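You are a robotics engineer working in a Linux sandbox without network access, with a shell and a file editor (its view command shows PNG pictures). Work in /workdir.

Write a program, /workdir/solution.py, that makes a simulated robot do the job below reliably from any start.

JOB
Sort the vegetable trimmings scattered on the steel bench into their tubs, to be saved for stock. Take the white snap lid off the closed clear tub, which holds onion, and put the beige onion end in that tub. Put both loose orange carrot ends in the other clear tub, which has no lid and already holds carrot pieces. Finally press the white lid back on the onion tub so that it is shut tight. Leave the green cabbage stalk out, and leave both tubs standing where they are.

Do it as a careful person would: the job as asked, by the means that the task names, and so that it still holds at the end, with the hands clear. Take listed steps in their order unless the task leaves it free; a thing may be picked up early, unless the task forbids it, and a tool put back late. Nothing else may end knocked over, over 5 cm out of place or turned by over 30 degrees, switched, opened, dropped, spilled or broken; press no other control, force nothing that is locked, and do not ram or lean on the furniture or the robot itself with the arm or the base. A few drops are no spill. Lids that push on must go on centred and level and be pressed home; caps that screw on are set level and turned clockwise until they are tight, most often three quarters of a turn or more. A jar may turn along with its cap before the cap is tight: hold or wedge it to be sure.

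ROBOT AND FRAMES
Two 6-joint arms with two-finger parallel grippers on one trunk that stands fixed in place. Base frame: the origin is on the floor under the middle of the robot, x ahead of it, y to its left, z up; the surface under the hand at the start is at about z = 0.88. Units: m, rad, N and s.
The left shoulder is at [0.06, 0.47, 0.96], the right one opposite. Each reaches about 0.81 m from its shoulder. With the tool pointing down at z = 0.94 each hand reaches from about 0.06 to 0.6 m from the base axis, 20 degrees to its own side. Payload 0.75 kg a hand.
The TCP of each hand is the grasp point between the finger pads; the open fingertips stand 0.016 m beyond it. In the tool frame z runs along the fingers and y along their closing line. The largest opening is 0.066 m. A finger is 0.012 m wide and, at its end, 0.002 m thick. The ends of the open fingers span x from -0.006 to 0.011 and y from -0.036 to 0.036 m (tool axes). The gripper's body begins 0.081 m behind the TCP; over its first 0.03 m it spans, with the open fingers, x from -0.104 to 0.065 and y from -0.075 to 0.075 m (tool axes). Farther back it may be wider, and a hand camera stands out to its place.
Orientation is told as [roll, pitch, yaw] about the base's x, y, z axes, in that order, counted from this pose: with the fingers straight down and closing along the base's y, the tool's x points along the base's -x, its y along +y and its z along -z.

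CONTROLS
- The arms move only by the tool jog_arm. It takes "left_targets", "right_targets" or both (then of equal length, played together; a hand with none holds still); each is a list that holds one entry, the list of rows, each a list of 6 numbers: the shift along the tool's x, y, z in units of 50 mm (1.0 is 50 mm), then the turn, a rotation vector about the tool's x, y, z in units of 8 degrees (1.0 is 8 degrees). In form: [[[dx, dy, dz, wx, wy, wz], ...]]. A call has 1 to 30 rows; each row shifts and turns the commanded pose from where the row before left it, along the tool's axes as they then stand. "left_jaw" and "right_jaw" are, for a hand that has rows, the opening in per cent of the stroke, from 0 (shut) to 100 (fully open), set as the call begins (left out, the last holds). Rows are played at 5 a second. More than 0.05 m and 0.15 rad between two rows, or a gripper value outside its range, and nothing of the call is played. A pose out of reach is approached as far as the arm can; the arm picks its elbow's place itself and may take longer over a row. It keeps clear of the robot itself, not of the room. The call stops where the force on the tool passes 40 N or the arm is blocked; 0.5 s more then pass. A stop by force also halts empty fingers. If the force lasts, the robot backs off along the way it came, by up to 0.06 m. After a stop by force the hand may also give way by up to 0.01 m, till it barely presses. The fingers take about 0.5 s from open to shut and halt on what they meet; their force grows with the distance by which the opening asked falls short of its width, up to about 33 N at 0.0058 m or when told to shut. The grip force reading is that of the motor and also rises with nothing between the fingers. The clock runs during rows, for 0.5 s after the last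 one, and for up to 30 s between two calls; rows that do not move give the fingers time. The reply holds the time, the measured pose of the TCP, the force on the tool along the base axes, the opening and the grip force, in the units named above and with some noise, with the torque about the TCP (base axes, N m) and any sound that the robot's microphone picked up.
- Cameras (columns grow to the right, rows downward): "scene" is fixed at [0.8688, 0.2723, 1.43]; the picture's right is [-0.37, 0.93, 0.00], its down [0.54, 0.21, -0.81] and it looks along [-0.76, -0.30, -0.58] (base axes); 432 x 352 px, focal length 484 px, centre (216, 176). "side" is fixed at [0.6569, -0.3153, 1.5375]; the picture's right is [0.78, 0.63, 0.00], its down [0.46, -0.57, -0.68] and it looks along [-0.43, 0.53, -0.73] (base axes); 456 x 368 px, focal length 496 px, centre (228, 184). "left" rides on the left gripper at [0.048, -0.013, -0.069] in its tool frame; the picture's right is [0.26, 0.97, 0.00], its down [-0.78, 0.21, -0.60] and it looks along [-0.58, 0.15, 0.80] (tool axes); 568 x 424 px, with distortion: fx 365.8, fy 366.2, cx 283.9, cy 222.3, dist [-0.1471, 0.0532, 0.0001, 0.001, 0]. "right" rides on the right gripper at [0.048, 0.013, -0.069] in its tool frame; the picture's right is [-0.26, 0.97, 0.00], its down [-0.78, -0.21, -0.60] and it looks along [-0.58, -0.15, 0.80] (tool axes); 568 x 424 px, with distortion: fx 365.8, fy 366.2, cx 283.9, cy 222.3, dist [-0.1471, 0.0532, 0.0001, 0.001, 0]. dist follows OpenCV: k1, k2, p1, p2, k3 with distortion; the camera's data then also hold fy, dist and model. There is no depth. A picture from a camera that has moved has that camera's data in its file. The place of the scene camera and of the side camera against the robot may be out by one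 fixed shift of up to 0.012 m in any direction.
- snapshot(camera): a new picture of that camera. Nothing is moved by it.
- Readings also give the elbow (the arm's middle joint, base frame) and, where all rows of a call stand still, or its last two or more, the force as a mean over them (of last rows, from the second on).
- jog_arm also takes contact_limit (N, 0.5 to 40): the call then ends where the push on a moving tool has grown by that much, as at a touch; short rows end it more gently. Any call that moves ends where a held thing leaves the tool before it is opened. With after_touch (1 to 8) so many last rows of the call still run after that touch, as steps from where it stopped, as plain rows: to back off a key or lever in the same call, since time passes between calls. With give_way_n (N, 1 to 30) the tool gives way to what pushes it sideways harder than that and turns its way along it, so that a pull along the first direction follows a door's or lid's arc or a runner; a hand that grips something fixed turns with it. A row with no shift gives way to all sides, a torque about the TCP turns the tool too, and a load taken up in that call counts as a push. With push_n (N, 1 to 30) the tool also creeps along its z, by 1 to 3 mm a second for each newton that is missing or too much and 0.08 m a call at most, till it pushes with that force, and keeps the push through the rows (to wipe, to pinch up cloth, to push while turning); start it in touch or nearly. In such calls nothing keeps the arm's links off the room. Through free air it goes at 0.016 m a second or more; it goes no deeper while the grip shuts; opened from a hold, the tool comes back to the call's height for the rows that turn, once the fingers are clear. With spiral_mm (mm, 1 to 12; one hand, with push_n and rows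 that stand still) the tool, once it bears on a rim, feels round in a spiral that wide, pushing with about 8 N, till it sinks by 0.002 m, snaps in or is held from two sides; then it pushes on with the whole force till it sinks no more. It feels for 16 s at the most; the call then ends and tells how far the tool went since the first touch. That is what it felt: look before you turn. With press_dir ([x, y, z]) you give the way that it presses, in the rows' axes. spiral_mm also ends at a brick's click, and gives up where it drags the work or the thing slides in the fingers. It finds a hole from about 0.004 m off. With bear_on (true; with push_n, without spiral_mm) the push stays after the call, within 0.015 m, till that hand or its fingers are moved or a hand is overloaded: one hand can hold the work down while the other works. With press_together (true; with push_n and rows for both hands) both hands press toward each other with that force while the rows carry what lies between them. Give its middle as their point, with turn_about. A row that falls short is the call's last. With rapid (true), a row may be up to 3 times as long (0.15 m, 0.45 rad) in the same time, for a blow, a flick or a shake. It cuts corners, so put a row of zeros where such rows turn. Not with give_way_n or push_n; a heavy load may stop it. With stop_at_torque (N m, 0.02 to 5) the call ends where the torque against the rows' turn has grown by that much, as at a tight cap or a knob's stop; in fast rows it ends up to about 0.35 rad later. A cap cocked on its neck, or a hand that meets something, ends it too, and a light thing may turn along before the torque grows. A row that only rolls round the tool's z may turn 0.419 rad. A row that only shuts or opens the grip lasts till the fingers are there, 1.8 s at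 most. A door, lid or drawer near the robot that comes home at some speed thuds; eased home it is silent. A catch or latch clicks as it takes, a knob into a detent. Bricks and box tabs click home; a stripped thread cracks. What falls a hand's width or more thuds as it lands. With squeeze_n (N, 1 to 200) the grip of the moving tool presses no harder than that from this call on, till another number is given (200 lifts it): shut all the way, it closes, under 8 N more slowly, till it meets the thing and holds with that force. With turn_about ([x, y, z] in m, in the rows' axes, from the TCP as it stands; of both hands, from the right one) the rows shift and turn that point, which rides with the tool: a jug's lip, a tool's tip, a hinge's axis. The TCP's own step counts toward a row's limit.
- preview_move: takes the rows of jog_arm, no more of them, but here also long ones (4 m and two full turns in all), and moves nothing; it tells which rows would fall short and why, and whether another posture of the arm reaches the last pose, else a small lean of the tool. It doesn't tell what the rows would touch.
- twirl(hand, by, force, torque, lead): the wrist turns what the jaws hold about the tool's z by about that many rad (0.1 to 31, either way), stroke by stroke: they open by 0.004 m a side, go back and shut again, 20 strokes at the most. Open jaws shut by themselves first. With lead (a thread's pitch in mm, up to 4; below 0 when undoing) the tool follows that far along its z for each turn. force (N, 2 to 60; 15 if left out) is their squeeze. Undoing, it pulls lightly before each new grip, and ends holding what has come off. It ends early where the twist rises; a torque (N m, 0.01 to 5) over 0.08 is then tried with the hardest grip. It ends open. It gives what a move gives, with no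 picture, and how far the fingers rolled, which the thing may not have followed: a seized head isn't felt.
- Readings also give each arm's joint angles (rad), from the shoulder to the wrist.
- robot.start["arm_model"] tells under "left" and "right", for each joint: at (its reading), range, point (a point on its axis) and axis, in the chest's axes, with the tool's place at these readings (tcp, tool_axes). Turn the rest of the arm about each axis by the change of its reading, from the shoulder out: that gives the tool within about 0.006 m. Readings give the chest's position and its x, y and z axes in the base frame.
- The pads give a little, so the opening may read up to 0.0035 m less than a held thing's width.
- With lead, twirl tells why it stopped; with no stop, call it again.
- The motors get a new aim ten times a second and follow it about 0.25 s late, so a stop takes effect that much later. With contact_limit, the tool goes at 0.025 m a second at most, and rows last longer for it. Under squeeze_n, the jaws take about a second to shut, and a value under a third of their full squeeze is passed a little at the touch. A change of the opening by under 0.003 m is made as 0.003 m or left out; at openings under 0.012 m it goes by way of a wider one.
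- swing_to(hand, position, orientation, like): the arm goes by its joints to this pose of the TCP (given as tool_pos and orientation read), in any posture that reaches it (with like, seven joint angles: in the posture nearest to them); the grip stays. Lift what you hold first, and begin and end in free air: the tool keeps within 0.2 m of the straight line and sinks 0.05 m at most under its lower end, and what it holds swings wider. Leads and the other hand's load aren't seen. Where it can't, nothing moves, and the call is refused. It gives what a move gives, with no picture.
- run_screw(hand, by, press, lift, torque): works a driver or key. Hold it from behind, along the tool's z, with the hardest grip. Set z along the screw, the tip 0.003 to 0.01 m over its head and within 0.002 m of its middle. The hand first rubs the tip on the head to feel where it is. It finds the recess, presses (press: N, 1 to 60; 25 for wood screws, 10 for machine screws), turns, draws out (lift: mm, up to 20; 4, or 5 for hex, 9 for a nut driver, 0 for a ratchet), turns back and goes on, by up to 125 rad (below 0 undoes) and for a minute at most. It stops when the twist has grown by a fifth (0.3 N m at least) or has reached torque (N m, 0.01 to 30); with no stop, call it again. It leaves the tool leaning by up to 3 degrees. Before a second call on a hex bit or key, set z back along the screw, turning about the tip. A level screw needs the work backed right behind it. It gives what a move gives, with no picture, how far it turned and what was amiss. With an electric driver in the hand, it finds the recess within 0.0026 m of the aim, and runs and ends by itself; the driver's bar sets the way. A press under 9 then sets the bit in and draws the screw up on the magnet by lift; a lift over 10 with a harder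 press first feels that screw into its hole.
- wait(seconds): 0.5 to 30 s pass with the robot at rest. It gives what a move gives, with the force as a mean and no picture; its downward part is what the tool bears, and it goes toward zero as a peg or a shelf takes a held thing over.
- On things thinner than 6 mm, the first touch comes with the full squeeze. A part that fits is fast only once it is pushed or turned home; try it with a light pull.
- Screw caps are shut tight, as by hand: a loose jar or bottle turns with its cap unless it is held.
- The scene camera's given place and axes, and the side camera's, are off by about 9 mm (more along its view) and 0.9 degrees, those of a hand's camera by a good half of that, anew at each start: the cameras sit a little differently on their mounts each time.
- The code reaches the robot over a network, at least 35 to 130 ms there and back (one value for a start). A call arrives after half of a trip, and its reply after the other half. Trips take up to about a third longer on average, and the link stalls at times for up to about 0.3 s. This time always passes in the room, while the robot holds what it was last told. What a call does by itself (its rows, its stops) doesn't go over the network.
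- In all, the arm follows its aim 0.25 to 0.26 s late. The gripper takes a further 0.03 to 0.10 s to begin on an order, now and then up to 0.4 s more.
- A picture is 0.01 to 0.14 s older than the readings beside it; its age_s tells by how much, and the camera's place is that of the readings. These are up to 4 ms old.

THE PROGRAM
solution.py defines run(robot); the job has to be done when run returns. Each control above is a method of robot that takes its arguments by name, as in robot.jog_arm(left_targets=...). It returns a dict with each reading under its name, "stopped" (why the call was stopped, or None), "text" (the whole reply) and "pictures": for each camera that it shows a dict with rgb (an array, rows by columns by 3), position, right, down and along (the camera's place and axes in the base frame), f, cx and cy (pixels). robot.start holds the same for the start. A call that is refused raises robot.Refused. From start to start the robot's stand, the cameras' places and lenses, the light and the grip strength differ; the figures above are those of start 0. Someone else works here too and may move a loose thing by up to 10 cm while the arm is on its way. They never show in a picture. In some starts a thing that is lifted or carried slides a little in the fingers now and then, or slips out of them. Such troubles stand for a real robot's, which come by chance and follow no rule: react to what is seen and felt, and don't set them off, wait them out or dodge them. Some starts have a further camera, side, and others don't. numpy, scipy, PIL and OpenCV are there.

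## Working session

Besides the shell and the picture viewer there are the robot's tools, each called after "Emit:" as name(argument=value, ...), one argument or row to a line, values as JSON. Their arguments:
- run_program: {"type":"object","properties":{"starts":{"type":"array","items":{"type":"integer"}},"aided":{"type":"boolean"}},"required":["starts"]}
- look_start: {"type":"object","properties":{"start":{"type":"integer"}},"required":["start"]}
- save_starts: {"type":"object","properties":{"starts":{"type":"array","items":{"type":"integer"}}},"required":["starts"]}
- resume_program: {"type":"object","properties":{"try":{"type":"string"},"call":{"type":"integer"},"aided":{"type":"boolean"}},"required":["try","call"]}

Start 0 reads:
t: 0.0
left_tool_pos: [0.3001, 0.1896, 1.1492]
left_orientation: [0.009, 0.007, 0.0]
left_contact_force: [-0.3, 0.3, 0.3]
left_ft_torque: [0.03, 0.03, -0.03]
left_width: 0.066
left_grip_force: 0.0
left_joint angles: [0.862, 0.093, 0.0, 1.155, 0.0, 1.906, 0.862]
left_elbow: [0.116, 0.404, 1.2528]
right_tool_pos: [0.2764, -0.0882, 1.1481]
right_orientation: [-0.01, 0.007, 0.002]
right_contact_force: [0.3, 1.6, 0.4]
right_ft_torque: [-0.08, -0.02, 0.05]
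right_width: 0.066
right_grip_force: 0.0
right_joint angles: [1.056, 0.41, 0.0, 0.688, 0.002, 2.056, 1.052]
right_elbow: [0.1459, -0.318, 1.2109]
chest position: [0.0, -0.0001, 0.9601]
chest axes: [[1.0, 0.0, 0.0], [0.0, 1.0, 0.0], [0.0, 0.0, 1.0]]
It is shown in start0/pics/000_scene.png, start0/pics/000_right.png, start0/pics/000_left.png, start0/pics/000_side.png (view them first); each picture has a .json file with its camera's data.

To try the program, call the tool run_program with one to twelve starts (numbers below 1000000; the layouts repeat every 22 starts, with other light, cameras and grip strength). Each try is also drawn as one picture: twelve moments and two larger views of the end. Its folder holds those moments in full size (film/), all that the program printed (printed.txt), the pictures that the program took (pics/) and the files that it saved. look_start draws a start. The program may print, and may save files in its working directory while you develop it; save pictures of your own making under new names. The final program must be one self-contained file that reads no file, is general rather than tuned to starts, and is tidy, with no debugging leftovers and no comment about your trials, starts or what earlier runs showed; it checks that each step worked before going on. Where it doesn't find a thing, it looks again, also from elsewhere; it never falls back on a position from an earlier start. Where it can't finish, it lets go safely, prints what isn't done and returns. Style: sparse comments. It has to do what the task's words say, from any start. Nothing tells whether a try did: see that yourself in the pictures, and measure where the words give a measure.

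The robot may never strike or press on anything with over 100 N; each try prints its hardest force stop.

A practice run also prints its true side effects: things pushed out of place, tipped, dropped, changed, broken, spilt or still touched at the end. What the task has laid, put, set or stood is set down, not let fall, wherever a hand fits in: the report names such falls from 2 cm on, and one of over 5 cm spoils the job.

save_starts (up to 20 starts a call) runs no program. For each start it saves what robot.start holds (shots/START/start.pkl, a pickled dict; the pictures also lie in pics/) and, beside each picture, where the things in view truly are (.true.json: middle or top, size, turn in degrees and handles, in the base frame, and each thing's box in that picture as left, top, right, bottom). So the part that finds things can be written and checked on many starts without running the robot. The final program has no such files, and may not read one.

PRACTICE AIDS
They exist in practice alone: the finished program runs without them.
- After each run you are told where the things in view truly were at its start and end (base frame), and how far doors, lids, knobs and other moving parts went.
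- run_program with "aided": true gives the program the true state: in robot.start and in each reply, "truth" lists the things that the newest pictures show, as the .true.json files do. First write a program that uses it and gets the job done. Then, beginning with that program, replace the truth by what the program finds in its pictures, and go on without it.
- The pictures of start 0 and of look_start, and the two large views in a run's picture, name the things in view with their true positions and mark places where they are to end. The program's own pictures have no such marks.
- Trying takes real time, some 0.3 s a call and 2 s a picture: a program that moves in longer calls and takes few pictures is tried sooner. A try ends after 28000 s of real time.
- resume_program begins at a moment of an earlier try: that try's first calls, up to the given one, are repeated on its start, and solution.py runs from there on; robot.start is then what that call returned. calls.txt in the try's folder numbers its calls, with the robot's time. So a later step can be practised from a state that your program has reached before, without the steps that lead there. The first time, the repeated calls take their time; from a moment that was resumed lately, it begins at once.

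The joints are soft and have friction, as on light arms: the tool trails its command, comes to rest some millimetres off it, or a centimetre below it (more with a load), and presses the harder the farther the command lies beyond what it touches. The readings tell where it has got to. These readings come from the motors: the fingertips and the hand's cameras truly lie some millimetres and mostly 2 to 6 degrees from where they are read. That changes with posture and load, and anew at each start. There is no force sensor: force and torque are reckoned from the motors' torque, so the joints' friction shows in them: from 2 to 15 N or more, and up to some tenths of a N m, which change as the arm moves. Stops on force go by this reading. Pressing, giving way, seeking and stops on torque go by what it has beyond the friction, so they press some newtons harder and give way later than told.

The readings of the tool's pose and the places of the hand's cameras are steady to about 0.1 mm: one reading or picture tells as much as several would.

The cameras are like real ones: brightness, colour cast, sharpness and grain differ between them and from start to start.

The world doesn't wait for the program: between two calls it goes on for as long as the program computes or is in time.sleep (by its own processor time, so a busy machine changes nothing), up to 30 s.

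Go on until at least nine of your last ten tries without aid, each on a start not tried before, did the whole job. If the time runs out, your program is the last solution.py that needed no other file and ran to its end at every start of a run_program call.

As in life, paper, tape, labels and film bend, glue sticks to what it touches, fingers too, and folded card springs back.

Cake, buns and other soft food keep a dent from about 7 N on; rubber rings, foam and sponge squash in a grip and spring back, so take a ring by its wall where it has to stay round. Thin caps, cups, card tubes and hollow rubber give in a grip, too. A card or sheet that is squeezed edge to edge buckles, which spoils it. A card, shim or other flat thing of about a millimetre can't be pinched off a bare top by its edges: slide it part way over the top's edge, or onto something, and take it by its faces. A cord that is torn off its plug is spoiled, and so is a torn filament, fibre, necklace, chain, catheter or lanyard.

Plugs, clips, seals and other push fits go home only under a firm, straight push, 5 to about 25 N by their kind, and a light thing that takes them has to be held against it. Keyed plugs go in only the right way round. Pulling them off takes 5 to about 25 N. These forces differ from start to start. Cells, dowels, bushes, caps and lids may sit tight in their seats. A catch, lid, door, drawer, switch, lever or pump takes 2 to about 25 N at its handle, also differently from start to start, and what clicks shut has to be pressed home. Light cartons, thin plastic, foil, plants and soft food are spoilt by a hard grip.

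```bash
cd /workdir; ls -laR . | head -50; cat start0/pics/*.json; nproc; python3 -c "import cv2, scipy, numpy; print(cv2.__version__, scipy.__version__, numpy.__version__)"; pip list 2>/dev/null
```

```text
.:
total 16
drwxr-xr-x  4 agent agent 4096 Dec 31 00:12 .
drwxr-xr-x 22 root  root  4096 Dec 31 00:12 ..
drwxr-xr-x  2 agent agent 4096 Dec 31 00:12 pics
drwxr-xr-x  3 agent agent 4096 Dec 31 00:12 start0

./pics:
total 8
drwxr-xr-x 2 agent agent 4096 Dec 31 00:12 .
drwxr-xr-x 4 agent agent 4096 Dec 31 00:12 ..

./start0:
total 12
drwxr-xr-x 3 agent agent 4096 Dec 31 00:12 .
drwxr-xr-x 4 agent agent 4096 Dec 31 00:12 ..
drwxr-xr-x 2 agent agent 4096 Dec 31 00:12 pics

./start0/pics:
total 1312
drwxr-xr-x 2 agent agent   4096 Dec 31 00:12 .
drwxr-xr-x 3 agent agent   4096 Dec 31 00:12 ..
-rw-r--r-- 1 agent agent    275 Jan  1  1970 000_left.json
-rw-r--r-- 1 agent agent 378872 Jan  1  1970 000_left.png
-rw-r--r-- 1 agent agent    276 Jan  1  1970 000_right.json
-rw-r--r-- 1 agent agent 375560 Jan  1  1970 000_right.png
-rw-r--r-- 1 agent agent    196 Jan  1  1970 000_scene.json
-rw-r--r-- 1 agent agent 279166 Jan  1  1970 000_scene.png
-rw-r--r-- 1 agent agent    196 Jan  1  1970 000_side.json
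-rw-r--r-- 1 agent agent 276737 Jan  1  1970 000_side.png
{"position": [0.2521, 0.1762, 1.2187], "right": [-0.2571, 0.9664, 0.0079], "down": [0.7794, 0.2025, 0.5928], "along": [0.5713, 0.1586, -0.8053], "f": 365.8, "cx": 283.9, "cy": 222.3, "fy": 366.2, "dist": [-0.1471, 0.0532, 0.0001, 0.001, 0], "model": "radial", "age_s": 0.042}{"position": [0.2289, -0.0744, 1.2179], "right": [0.2536, 0.9671, -0.0141], "down": [0.7801, -0.196, 0.5942], "along": [0.572, -0.1617, -0.8042], "f": 365.8, "cx": 283.9, "cy": 222.3, "fy": 366.2, "dist": [-0.1471, 0.0532, 0.0001, 0.001, 0], "model": "radial", "age_s": 0.038}{"position": [0.8688, 0.2723, 1.43], "right": [-0.3678, 0.9299, 0.0], "down": [0.5391, 0.2132, -0.8148], "along": [-0.7577, -0.2997, -0.5797], "f": 483.6, "cx": 216.0, "cy": 176.0, "age_s": 0.107}{"position": [0.6569, -0.3153, 1.5375], "right": [0.775, 0.6319, 0.0], "down": [0.4616, -0.566, -0.6831], "along": [-0.4317, 0.5294, -0.7304], "f": 495.6, "cx": 228.0, "cy": 184.0, "age_s": 0.103}2
4.12.0 1.16.1 2.3.5
```

View /workdir/start0/pics/000_scene.png

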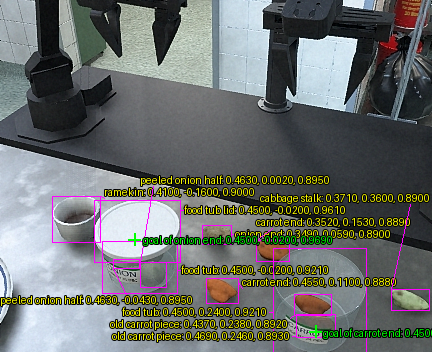

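View /workdir/start0/pics/000_right.png

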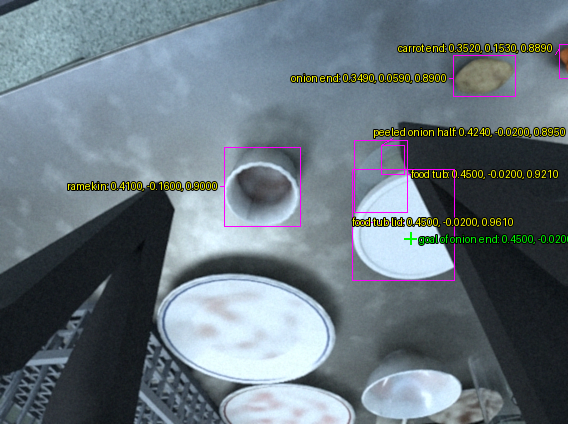

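View /workdir/start0/pics/000_left.png

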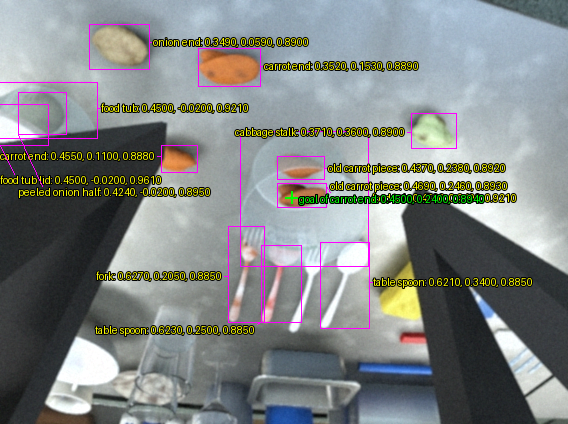

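View /workdir/start0/pics/000_side.png

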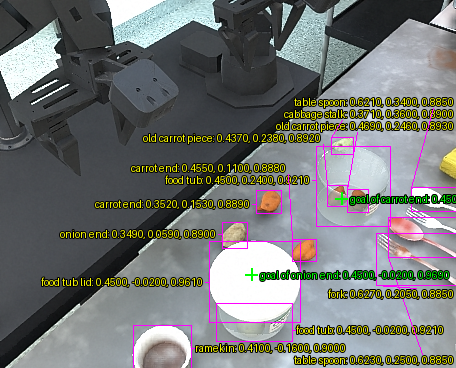

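Emit:
save_starts(
  starts=[0,1,2,3,4,5,6,7,8,9,10,11,12,13,14,15,16,17,18,19],
)

```text
shots/0: start.pkl, pics/000_scene.true.json, pics/000_right.true.json, pics/000_left.true.json, pics/000_side.true.json
shots/1: start.pkl, pics/000_scene.true.json, pics/000_right.true.json, pics/000_left.true.json, pics/000_side.true.json
shots/2: start.pkl, pics/000_scene.true.json, pics/000_right.true.json, pics/000_left.true.json, pics/000_side.true.json
shots/3: start.pkl, pics/000_scene.true.json, pics/000_right.true.json, pics/000_left.true.json, pics/000_side.true.json
shots/4: start.pkl, pics/000_scene.true.json, pics/000_right.true.json, pics/000_left.true.json, pics/000_side.true.json
shots/5: start.pkl, pics/000_scene.true.json, pics/000_right.true.json, pics/000_left.true.json, pics/000_side.true.json
shots/6: start.pkl, pics/000_scene.true.json, pics/000_right.true.json, pics/000_left.true.json, pics/000_side.true.json
shots/7: start.pkl, pics/000_scene.true.json, pics/000_right.true.json, pics/000_left.true.json, pics/000_side.true.json
shots/8: start.pkl, pics/000_scene.true.json, pics/000_right.true.json, pics/000_left.true.json, pics/000_side.true.json
shots/9: start.pkl, pics/000_scene.true.json, pics/000_right.true.json, pics/000_left.true.json, pics/000_side.true.json
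shots/10: start.pkl, pics/000_scene.true.json, pics/000_right.true.json, pics/000_left.true.json, pics/000_side.true.json
shots/11: start.pkl, pics/000_scene.true.json, pics/000_right.true.json, pics/000_left.true.json, pics/000_side.true.json
shots/12: start.pkl, pics/000_scene.true.json, pics/000_right.true.json, pics/000_left.true.json, pics/000_side.true.json
shots/13: start.pkl, pics/000_scene.true.json, pics/000_right.true.json, pics/000_left.true.json, pics/000_side.true.json
shots/14: start.pkl, pics/000_scene.true.json, pics/000_right.true.json, pics/000_left.true.json, pics/000_side.true.json
shots/15: start.pkl, pics/000_scene.true.json, pics/000_right.true.json, pics/000_left.true.json, pics/000_side.true.json
shots/16: start.pkl, pics/000_scene.true.json, pics/000_right.true.json, pics/000_left.true.json, pics/000_side.true.json
shots/17: start.pkl, pics/000_scene.true.json, pics/000_right.true.json, pics/000_left.true.json, pics/000_side.true.json
shots/18: start.pkl, pics/000_scene.true.json, pics/000_right.true.json, pics/000_left.true.json, pics/000_side.true.json
shots/19: start.pkl, pics/000_scene.true.json, pics/000_right.true.json, pics/000_left.true.json, pics/000_side.true.json
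```

Emit:
save_starts(
  starts=[20,21,22,23,24,25,26,27,28,29,30,31,32,33,34,35,36,37,38,39],
)

```text
shots/20: start.pkl, pics/000_scene.true.json, pics/000_right.true.json, pics/000_left.true.json, pics/000_side.true.json
shots/21: start.pkl, pics/000_scene.true.json, pics/000_right.true.json, pics/000_left.true.json, pics/000_side.true.json
shots/22: start.pkl, pics/000_scene.true.json, pics/000_right.true.json, pics/000_left.true.json, pics/000_side.true.json
shots/23: start.pkl, pics/000_scene.true.json, pics/000_right.true.json, pics/000_left.true.json, pics/000_side.true.json
shots/24: start.pkl, pics/000_scene.true.json, pics/000_right.true.json, pics/000_left.true.json, pics/000_side.true.json
shots/25: start.pkl, pics/000_scene.true.json, pics/000_right.true.json, pics/000_left.true.json, pics/000_side.true.json
shots/26: start.pkl, pics/000_scene.true.json, pics/000_right.true.json, pics/000_left.true.json, pics/000_side.true.json
shots/27: start.pkl, pics/000_scene.true.json, pics/000_right.true.json, pics/000_left.true.json, pics/000_side.true.json
shots/28: start.pkl, pics/000_scene.true.json, pics/000_right.true.json, pics/000_left.true.json, pics/000_side.true.json
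shots/29: start.pkl, pics/000_scene.true.json, pics/000_right.true.json, pics/000_left.true.json, pics/000_side.true.json
shots/30: start.pkl, pics/000_scene.true.json, pics/000_right.true.json, pics/000_left.true.json, pics/000_side.true.json
shots/31: start.pkl, pics/000_scene.true.json, pics/000_right.true.json, pics/000_left.true.json, pics/000_side.true.json
shots/32: start.pkl, pics/000_scene.true.json, pics/000_right.true.json, pics/000_left.true.json, pics/000_side.true.json
shots/33: start.pkl, pics/000_scene.true.json, pics/000_right.true.json, pics/000_left.true.json, pics/000_side.true.json
shots/34: start.pkl, pics/000_scene.true.json, pics/000_right.true.json, pics/000_left.true.json, pics/000_side.true.json
shots/35: start.pkl, pics/000_scene.true.json, pics/000_right.true.json, pics/000_left.true.json, pics/000_side.true.json
shots/36: start.pkl, pics/000_scene.true.json, pics/000_right.true.json, pics/000_left.true.json, pics/000_side.true.json
shots/37: start.pkl, pics/000_scene.true.json, pics/000_right.true.json, pics/000_left.true.json, pics/000_side.true.json
shots/38: start.pkl, pics/000_scene.true.json, pics/000_right.true.json, pics/000_left.true.json, pics/000_side.true.json
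shots/39: start.pkl, pics/000_scene.true.json, pics/000_right.true.json, pics/000_left.true.json, pics/000_side.true.json
```

```bash
cd /workdir; ls shots/0 shots/0/pics; for f in shots/0/pics/*.true.json; do echo $f; cat $f; echo; done; python3 - <<'E'
import pickle, numpy as np
d=pickle.load(open('shots/0/start.pkl','rb'))
for k,v in d.items():
    if k=='pictures':
        for c,p in v.items():
            print(c,{a:(b.shape if hasattr(b,'shape') and a=='rgb' else b) for a,b in p.items()})
    else: print(k,':',v)
E
```

```text
shots/0:
pics
start.pkl

shots/0/pics:
000_left.json
000_left.png
000_left.true.json
000_right.json
000_right.png
000_right.true.json
000_scene.json
000_scene.png
000_scene.true.json
000_side.json
000_side.png
000_side.true.json
shots/0/pics/000_left.true.json
{"time_s": 0.0, "things": [{"name": "food tub", "centre": [0.45, -0.02, 0.921], "size": [0.114, 0.114, 0.082], "yaw": 90.0, "tilt": 0, "foot_top_z": [0.88, 0.962], "box": [-19, 82, 97, 138]}, {"name": "onion end", "centre": [0.349, 0.059, 0.89], "size": [0.055, 0.034, 0.022], "yaw": 90.0, "tilt": 9, "foot_top_z": [0.874, 0.905], "box": [89, 24, 149, 69]}, {"name": "carrot end", "centre": [0.352, 0.153, 0.889], "size": [0.055, 0.034, 0.022], "yaw": 91.0, "tilt": 15, "foot_top_z": [0.87, 0.908], "box": [198, 48, 260, 86]}, {"name": "food tub", "centre": [0.45, 0.24, 0.921], "size": [0.114, 0.114, 0.082], "yaw": 90.0, "tilt": 0, "foot_top_z": [0.88, 0.962], "box": [240, 131, 368, 266]}, {"name": "carrot end", "centre": [0.455, 0.11, 0.888], "size": [0.055, 0.034, 0.022], "yaw": 91.0, "tilt": 24, "foot_top_z": [0.871, 0.905], "box": [161, 145, 197, 172]}, {"name": "food tub lid", "centre": [0.45, -0.02, 0.961], "size": [0.122, 0.122, 0.01], "yaw": 90.0, "tilt": 0, "foot_top_z": [0.956, 0.966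], "box": [-19, 104, 48, 145]}, {"name": "old carrot piece", "centre": [0.437, 0.238, 0.892], "size": [0.055, 0.034, 0.022], "yaw": 101.0, "tilt": 24, "foot_top_z": [0.875, 0.909], "box": [277, 156, 324, 179]}, {"name": "ramekin", "centre": [0.41, -0.16, 0.9], "size": [0.074, 0.067, 0.04], "yaw": 90.0, "tilt": 0, "foot_top_z": [0.88, 0.92]}, {"name": "peeled onion half", "centre": [0.424, -0.02, 0.895], "size": [0.041, 0.041, 0.023], "yaw": 90.0, "tilt": 0, "foot_top_z": [0.884, 0.907], "box": [18, 92, 66, 134]}, {"name": "old carrot piece", "centre": [0.469, 0.246, 0.893], "size": [0.055, 0.034, 0.022], "yaw": 101.0, "tilt": 15, "foot_top_z": [0.874, 0.912], "box": [277, 183, 326, 207]}, {"name": "cabbage stalk", "centre": [0.371, 0.36, 0.89], "size": [0.055, 0.034, 0.022], "yaw": 90.0, "tilt": 5, "foot_top_z": [0.878, 0.903], "box": [411, 113, 456, 148]}, {"name": "peeled onion half", "centre": [0.463, -0.043, 0.895], "size": [0.041, 0.041, 0.023], "yaw": 90.0, "tilt": 0, "foot_top_z": [0.884, 0.907]}, {"name": "peeled onion half", "centre": [0.463, 0.002, 0.895], "size": [0.041, 0.041, 0.023], "yaw": 90.0, "tilt": 0, "foot_top_z": [0.884, 0.907]}, {"name": "table spoon", "centre": [0.623, 0.25, 0.885], "size": [0.19, 0.04, 0.01], "yaw": -179.0, "tilt": 0, "foot_top_z": [0.88, 0.89], "box": [261, 245, 301, 322]}, {"name": "fork", "centre": [0.627, 0.205, 0.885], "size": [0.195, 0.024, 0.01], "yaw": 178.0, "tilt": 0, "foot_top_z": [0.88, 0.89], "box": [228, 226, 264, 322]}, {"name": "table spoon", "centre": [0.621, 0.34, 0.885], "size": [0.19, 0.04, 0.01], "yaw": -177.0, "tilt": 0, "foot_top_z": [0.88, 0.89], "box": [320, 242, 369, 328]}]}
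shots/0/pics/000_right.true.json
{"time_s": 0.0, "things": [{"name": "food tub", "centre": [0.45, -0.02, 0.921], "size": [0.114, 0.114, 0.082], "yaw": 90.0, "tilt": 0, "foot_top_z": [0.88, 0.962], "box": [354, 140, 407, 212]}, {"name": "onion end", "centre": [0.349, 0.059, 0.89], "size": [0.055, 0.034, 0.022], "yaw": 90.0, "tilt": 9, "foot_top_z": [0.874, 0.905], "box": [453, 55, 515, 96]}, {"name": "carrot end", "centre": [0.352, 0.153, 0.889], "size": [0.055, 0.034, 0.022], "yaw": 91.0, "tilt": 15, "foot_top_z": [0.87, 0.908], "box": [559, 44, 587, 78]}, {"name": "food tub", "centre": [0.45, 0.24, 0.921], "size": [0.114, 0.114, 0.082], "yaw": 90.0, "tilt": 0, "foot_top_z": [0.88, 0.962]}, {"name": "carrot end", "centre": [0.455, 0.11, 0.888], "size": [0.055, 0.034, 0.022], "yaw": 91.0, "tilt": 24, "foot_top_z": [0.871, 0.905]}, {"name": "food tub lid", "centre": [0.45, -0.02, 0.961], "size": [0.122, 0.122, 0.01], "yaw": 90.0, "tilt": 0, "foot_top_z": [0.956, 0.966], "box": [352, 169, 454, 280]}, {"name": "old carrot piece", "centre": [0.437, 0.238, 0.892], "size": [0.055, 0.034, 0.022], "yaw": 101.0, "tilt": 24, "foot_top_z": [0.875, 0.909]}, {"name": "ramekin", "centre": [0.41, -0.16, 0.9], "size": [0.074, 0.067, 0.04], "yaw": 90.0, "tilt": 0, "foot_top_z": [0.88, 0.92], "box": [224, 147, 300, 226]}, {"name": "peeled onion half", "centre": [0.424, -0.02, 0.895], "size": [0.041, 0.041, 0.023], "yaw": 90.0, "tilt": 0, "foot_top_z": [0.884, 0.907], "box": [381, 145, 404, 174]}, {"name": "old carrot piece", "centre": [0.469, 0.246, 0.893], "size": [0.055, 0.034, 0.022], "yaw": 101.0, "tilt": 15, "foot_top_z": [0.874, 0.912]}, {"name": "cabbage stalk", "centre": [0.371, 0.36, 0.89], "size": [0.055, 0.034, 0.022], "yaw": 90.0, "tilt": 5, "foot_top_z": [0.878, 0.903]}, {"name":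 "peeled onion half", "centre": [0.463, -0.043, 0.895], "size": [0.041, 0.041, 0.023], "yaw": 90.0, "tilt": 0, "foot_top_z": [0.884, 0.907]}, {"name": "peeled onion half", "centre": [0.463, 0.002, 0.895], "size": [0.041, 0.041, 0.023], "yaw": 90.0, "tilt": 0, "foot_top_z": [0.884, 0.907]}, {"name": "table spoon", "centre": [0.623, 0.25, 0.885], "size": [0.19, 0.04, 0.01], "yaw": -179.0, "tilt": 0, "foot_top_z": [0.88, 0.89]}, {"name": "fork", "centre": [0.627, 0.205, 0.885], "size": [0.195, 0.024, 0.01], "yaw": 178.0, "tilt": 0, "foot_top_z": [0.88, 0.89]}, {"name": "table spoon", "centre": [0.621, 0.34, 0.885], "size": [0.19, 0.04, 0.01], "yaw": -177.0, "tilt": 0, "foot_top_z": [0.88, 0.89]}]}
shots/0/pics/000_scene.true.json
{"time_s": 0.0, "things": [{"name": "food tub", "centre": [0.45, -0.02, 0.921], "size": [0.114, 0.114, 0.082], "yaw": 90.0, "tilt": 0, "foot_top_z": [0.88, 0.962], "box": [102, 241, 177, 293]}, {"name": "onion end", "centre": [0.349, 0.059, 0.89], "size": [0.055, 0.034, 0.022], "yaw": 90.0, "tilt": 9, "foot_top_z": [0.874, 0.905], "box": [202, 225, 231, 244]}, {"name": "carrot end", "centre": [0.352, 0.153, 0.889], "size": [0.055, 0.034, 0.022], "yaw": 91.0, "tilt": 15, "foot_top_z": [0.87, 0.908], "box": [256, 240, 289, 261]}, {"name": "food tub", "centre": [0.45, 0.24, 0.921], "size": [0.114, 0.114, 0.082], "yaw": 90.0, "tilt": 0, "foot_top_z": [0.88, 0.962], "box": [273, 248, 366, 352]}, {"name": "carrot end", "centre": [0.455, 0.11, 0.888], "size": [0.055, 0.034, 0.022], "yaw": 91.0, "tilt": 24, "foot_top_z": [0.871, 0.905], "box": [206, 278, 238, 303]}, {"name": "food tub lid", "centre": [0.45, -0.02, 0.961], "size": [0.122, 0.122, 0.01], "yaw": 90.0, "tilt": 0, "foot_top_z": [0.956, 0.966], "box": [94, 200, 180, 262]}, {"name": "old carrot piece",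 "centre": [0.437, 0.238, 0.892], "size": [0.055, 0.034, 0.022], "yaw": 101.0, "tilt": 24, "foot_top_z": [0.875, 0.909], "box": [294, 294, 331, 315]}, {"name": "ramekin", "centre": [0.41, -0.16, 0.9], "size": [0.074, 0.067, 0.04], "yaw": 90.0, "tilt": 0, "foot_top_z": [0.88, 0.92], "box": [52, 196, 100, 242]}, {"name": "peeled onion half", "centre": [0.424, -0.02, 0.895], "size": [0.041, 0.041, 0.023], "yaw": 90.0, "tilt": 0, "foot_top_z": [0.884, 0.907]}, {"name": "old carrot piece", "centre": [0.469, 0.246, 0.893], "size": [0.055, 0.034, 0.022], "yaw": 101.0, "tilt": 15, "foot_top_z": [0.874, 0.912], "box": [296, 314, 335, 337]}, {"name": "cabbage stalk", "centre": [0.371, 0.36, 0.89], "size": [0.055, 0.034, 0.022], "yaw": 90.0, "tilt": 5, "foot_top_z": [0.878, 0.903], "box": [391, 289, 429, 310]}, {"name": "peeled onion half", "centre": [0.463, -0.043, 0.895], "size": [0.041, 0.041, 0.023], "yaw": 90.0, "tilt": 0, "foot_top_z": [0.884, 0.907], "box": [113, 259, 139, 268]}, {"name": "peeled onion half", "centre": [0.463, 0.002, 0.895], "size": [0.041, 0.041, 0.023], "yaw": 90.0, "tilt": 0, "foot_top_z": [0.884, 0.907], "box": [140, 262, 166, 287]}, {"name": "table spoon", "centre": [0.623, 0.25, 0.885], "size": [0.19, 0.04, 0.01], "yaw": -179.0, "tilt": 0, "foot_top_z": [0.88, 0.89]}, {"name": "fork", "centre": [0.627, 0.205, 0.885], "size": [0.195, 0.024, 0.01], "yaw": 178.0, "tilt": 0, "foot_top_z": [0.88, 0.89]}, {"name": "table spoon", "centre": [0.621, 0.34, 0.885], "size": [0.19, 0.04, 0.01], "yaw": -177.0, "tilt": 0, "foot_top_z": [0.88, 0.89]}]}
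shots/0/pics/000_side.true.json
{"time_s": 0.0, "things": [{"name": "food tub", "centre": [0.45, -0.02, 0.921], "size": [0.114, 0.114, 0.082], "yaw": 90.0, "tilt": 0, "foot_top_z": [0.88, 0.962], "box": [216, 303, 292, 341]}, {"name": "onion end", "centre": [0.349, 0.059, 0.89], "size": [0.055, 0.034, 0.022], "yaw": 90.0, "tilt": 9, "foot_top_z": [0.874, 0.905], "box": [222, 222, 247, 248]}, {"name": "carrot end", "centre": [0.352, 0.153, 0.889], "size": [0.055, 0.034, 0.022], "yaw": 91.0, "tilt": 15, "foot_top_z": [0.87, 0.908], "box": [256, 190, 281, 213]}, {"name": "food tub", "centre": [0.45, 0.24, 0.921], "size": [0.114, 0.114, 0.082], "yaw": 90.0, "tilt": 0, "foot_top_z": [0.88, 0.962], "box": [316, 146, 390, 226]}, {"name": "carrot end", "centre": [0.455, 0.11, 0.888], "size": [0.055, 0.034, 0.022], "yaw": 91.0, "tilt": 24, "foot_top_z": [0.871, 0.905], "box": [292, 239, 316, 261]}, {"name": "food tub lid", "centre": [0.45, -0.02, 0.961], "size": [0.122, 0.122, 0.01], "yaw": 90.0, "tilt": 0, "foot_top_z": [0.956, 0.966], "box": [209, 241, 300, 322]}, {"name": "old carrot piece", "centre": [0.437, 0.238, 0.892], "size": [0.055, 0.034, 0.022], "yaw": 101.0, "tilt": 24, "foot_top_z": [0.875, 0.909], "box": [327, 185, 347, 206]}, {"name": "ramekin", "centre": [0.41, -0.16, 0.9], "size": [0.074, 0.067, 0.04], "yaw": 90.0, "tilt": 0, "foot_top_z": [0.88, 0.92], "box": [133, 325, 191, 368]}, {"name": "peeled onion half", "centre": [0.424, -0.02, 0.895], "size": [0.041, 0.041, 0.023], "yaw": 90.0, "tilt": 0, "foot_top_z": [0.884, 0.907]}, {"name": "old carrot piece", "centre": [0.469, 0.246, 0.893], "size": [0.055, 0.034, 0.022], "yaw": 101.0, "tilt": 15, "foot_top_z": [0.874, 0.912], "box": [347, 189, 368, 212]}, {"name": "cabbage stalk", "centre": [0.371, 0.36, 0.89], "size":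 [0.055, 0.034, 0.022], "yaw": 90.0, "tilt": 5, "foot_top_z": [0.878, 0.903], "box": [331, 137, 353, 154]}, {"name": "peeled onion half", "centre": [0.463, -0.043, 0.895], "size": [0.041, 0.041, 0.023], "yaw": 90.0, "tilt": 0, "foot_top_z": [0.884, 0.907]}, {"name": "peeled onion half", "centre": [0.463, 0.002, 0.895], "size": [0.041, 0.041, 0.023], "yaw": 90.0, "tilt": 0, "foot_top_z": [0.884, 0.907]}, {"name": "table spoon", "centre": [0.623, 0.25, 0.885], "size": [0.19, 0.04, 0.01], "yaw": -179.0, "tilt": 0, "foot_top_z": [0.88, 0.89], "box": [388, 217, 456, 257]}, {"name": "fork", "centre": [0.627, 0.205, 0.885], "size": [0.195, 0.024, 0.01], "yaw": 178.0, "tilt": 0, "foot_top_z": [0.88, 0.89], "box": [376, 233, 456, 285]}, {"name": "table spoon", "centre": [0.621, 0.34, 0.885], "size": [0.19, 0.04, 0.01], "yaw": -177.0, "tilt": 0, "foot_top_z": [0.88, 0.89], "box": [411, 187, 456, 211]}]}
stopped : None
text : t: 0.0
left_tool_pos: [0.3001, 0.1896, 1.1492]
left_orientation: [0.009, 0.007, 0.0]
left_contact_force: [-0.3, 0.3, 0.3]
left_ft_torque: [0.03, 0.03, -0.03]
left_width: 0.066
left_grip_force: 0.0
left_joint angles: [0.862, 0.093, 0.0, 1.155, 0.0, 1.906, 0.862]
left_elbow: [0.116, 0.404, 1.2528]
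right_tool_pos: [0.2764, -0.0882, 1.1481]
right_orientation: [-0.01, 0.007, 0.002]
right_contact_force: [0.3, 1.6, 0.4]
right_ft_torque: [-0.08, -0.02, 0.05]
right_width: 0.066
right_grip_force: 0.0
right_joint angles: [1.056, 0.41, 0.0, 0.688, 0.002, 2.056, 1.052]
right_elbow: [0.1459, -0.318, 1.2109]
chest position: [0.0, -0.0001, 0.9601]
chest axes: [[1.0, 0.0, 0.0], [0.0, 1.0, 0.0], [0.0, 0.0, 1.0]]
t : 0.0
left_tool_pos : [0.3001, 0.1896, 1.1492]
left_orientation : [0.009, 0.007, 0.0]
left_contact_force : [-0.3, 0.3, 0.3]
left_ft_torque : [0.03, 0.03, -0.03]
left_width : 0.066
left_grip_force : 0.0
left_joint angles : [0.862, 0.093, 0.0, 1.155, 0.0, 1.906, 0.862]
left_elbow : [0.116, 0.404, 1.2528]
right_tool_pos : [0.2764, -0.0882, 1.1481]
right_orientation : [-0.01, 0.007, 0.002]
right_contact_force : [0.3, 1.6, 0.4]
right_ft_torque : [-0.08, -0.02, 0.05]
right_width : 0.066
right_grip_force : 0.0
right_joint angles : [1.056, 0.41, 0.0, 0.688, 0.002, 2.056, 1.052]
right_elbow : [0.1459, -0.318, 1.2109]
chest position : [0.0, -0.0001, 0.9601]
chest axes : [[1.0, 0.0, 0.0], [0.0, 1.0, 0.0], [0.0, 0.0, 1.0]]
scene {'position': array([0.8688, 0.2723, 1.43  ]), 'right': array([-0.3678,  0.9299,  0.    ]), 'down': array([ 0.5391,  0.2132, -0.8148]), 'along': array([-0.7577, -0.2997, -0.5797]), 'f': 483.6, 'cx': 216.0, 'cy': 176.0, 'age_s': 0.107, 'rgb': (352, 432, 3)}
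right {'position': array([ 0.2289, -0.0744,  1.2179]), 'right': array([ 0.2536,  0.9671, -0.0141]), 'down': array([ 0.7801, -0.196 ,  0.5942]), 'along': array([ 0.572 , -0.1617, -0.8042]), 'f': 365.8, 'cx': 283.9, 'cy': 222.3, 'fy': 366.2, 'dist': array([-1.471e-01,  5.320e-02,  1.000e-04,  1.000e-03,  0.000e+00]), 'model': 'radial', 'age_s': 0.038, 'rgb': (424, 568, 3)}
left {'position': array([0.2521, 0.1762, 1.2187]), 'right': array([-0.2571,  0.9664,  0.0079]), 'down': array([0.7794, 0.2025, 0.5928]), 'along': array([ 0.5713,  0.1586, -0.8053]), 'f': 365.8, 'cx': 283.9, 'cy': 222.3, 'fy': 366.2, 'dist': array([-1.471e-01,  5.320e-02,  1.000e-04,  1.000e-03,  0.000e+00]), 'model': 'radial', 'age_s': 0.042, 'rgb': (424, 568, 3)}
side {'position': array([ 0.6569, -0.3153,  1.5375]), 'right': array([0.775 , 0.6319, 0.    ]), 'down': array([ 0.4616, -0.566 , -0.6831]), 'along': array([-0.4317,  0.5294, -0.7304]), 'f': 495.6, 'cx': 228.0, 'cy': 184.0, 'age_s': 0.103, 'rgb': (368, 456, 3)}
arm_model : {'left': {'at': [0.86289, 0.0918, 0.0, 1.15541, 0.00017, 1.90555, 0.86289], 'range': [[-3.05433, 3.05433], [-1.81514, 1.22173], [0.0, 0.0], [0.03491, 3.10669], [-3.05433, 3.05433], [-1.8326, 2.19911], [-3.05433, 3.05433]], 'point': [[0.06, 0.47, -0.048], [0.06, 0.47, 0.0], [0.06, 0.47, 0.0], [0.1164, 0.404, 0.2933], [0.2397, 0.26, 0.3569], [0.3014, 0.1879, 0.3887], [0.3006, 0.1888, 0.2839]], 'axis': [[0.0, 0.0, -1.0], [0.7598, 0.6502, 0.0], [0.0, 0.0, 0.0], [0.7598, 0.6502, 0.0], [-0.6164, 0.7203, -0.318], [0.7598, 0.6501, -0.0002], [0.0074, -0.0083, 0.9999]], 'slides': [False, False, False, False, False, False, False], 'tcp': [0.3, 0.1896, 0.189], 'tool_axes': [[-1.0, -0.0006, 0.0066], [-0.0006, 1.0, 0.0083], [-0.0066, 0.0083, -0.9999]]}, 'right': {'at': [1.05505, 0.4105, 0.0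, 0.68801, 0.00105, 2.05582, 1.05278], 'range': [[-3.05433, 3.05433], [-1.81514, 1.22173], [0.0, 0.0], [0.03491, 3.10669], [-3.05433, 3.05433], [-1.8326, 2.19911], [-3.05433, 3.05433]], 'point': [[0.06, -0.47, -0.0481], [0.06, -0.47, 0.0], [0.06, -0.47, 0.0], [0.146, -0.3183, 0.2513], [0.2338, -0.1634, 0.3423], [0.2777, -0.0859, 0.3878], [0.277, -0.087, 0.283]], 'axis': [[0.0, 0.0, 1.0], [-0.8699, 0.4931, 0.0], [0.0, 0.0, 0.0], [-0.8699, 0.4931, 0.0], [0.4392, 0.7747, 0.4549], [-0.8702, 0.4927, 0.0009], [-0.0071, -0.0107, -0.9999]], 'slides': [False, False, False, False, False, False, False], 'tcp': [0.2764, -0.0881, 0.188], 'tool_axes': [[-1.0, -0.0021, 0.0063], [-0.0021, 0.9999, -0.0106], [-0.0063, -0.0107, -0.9999]]}}
```

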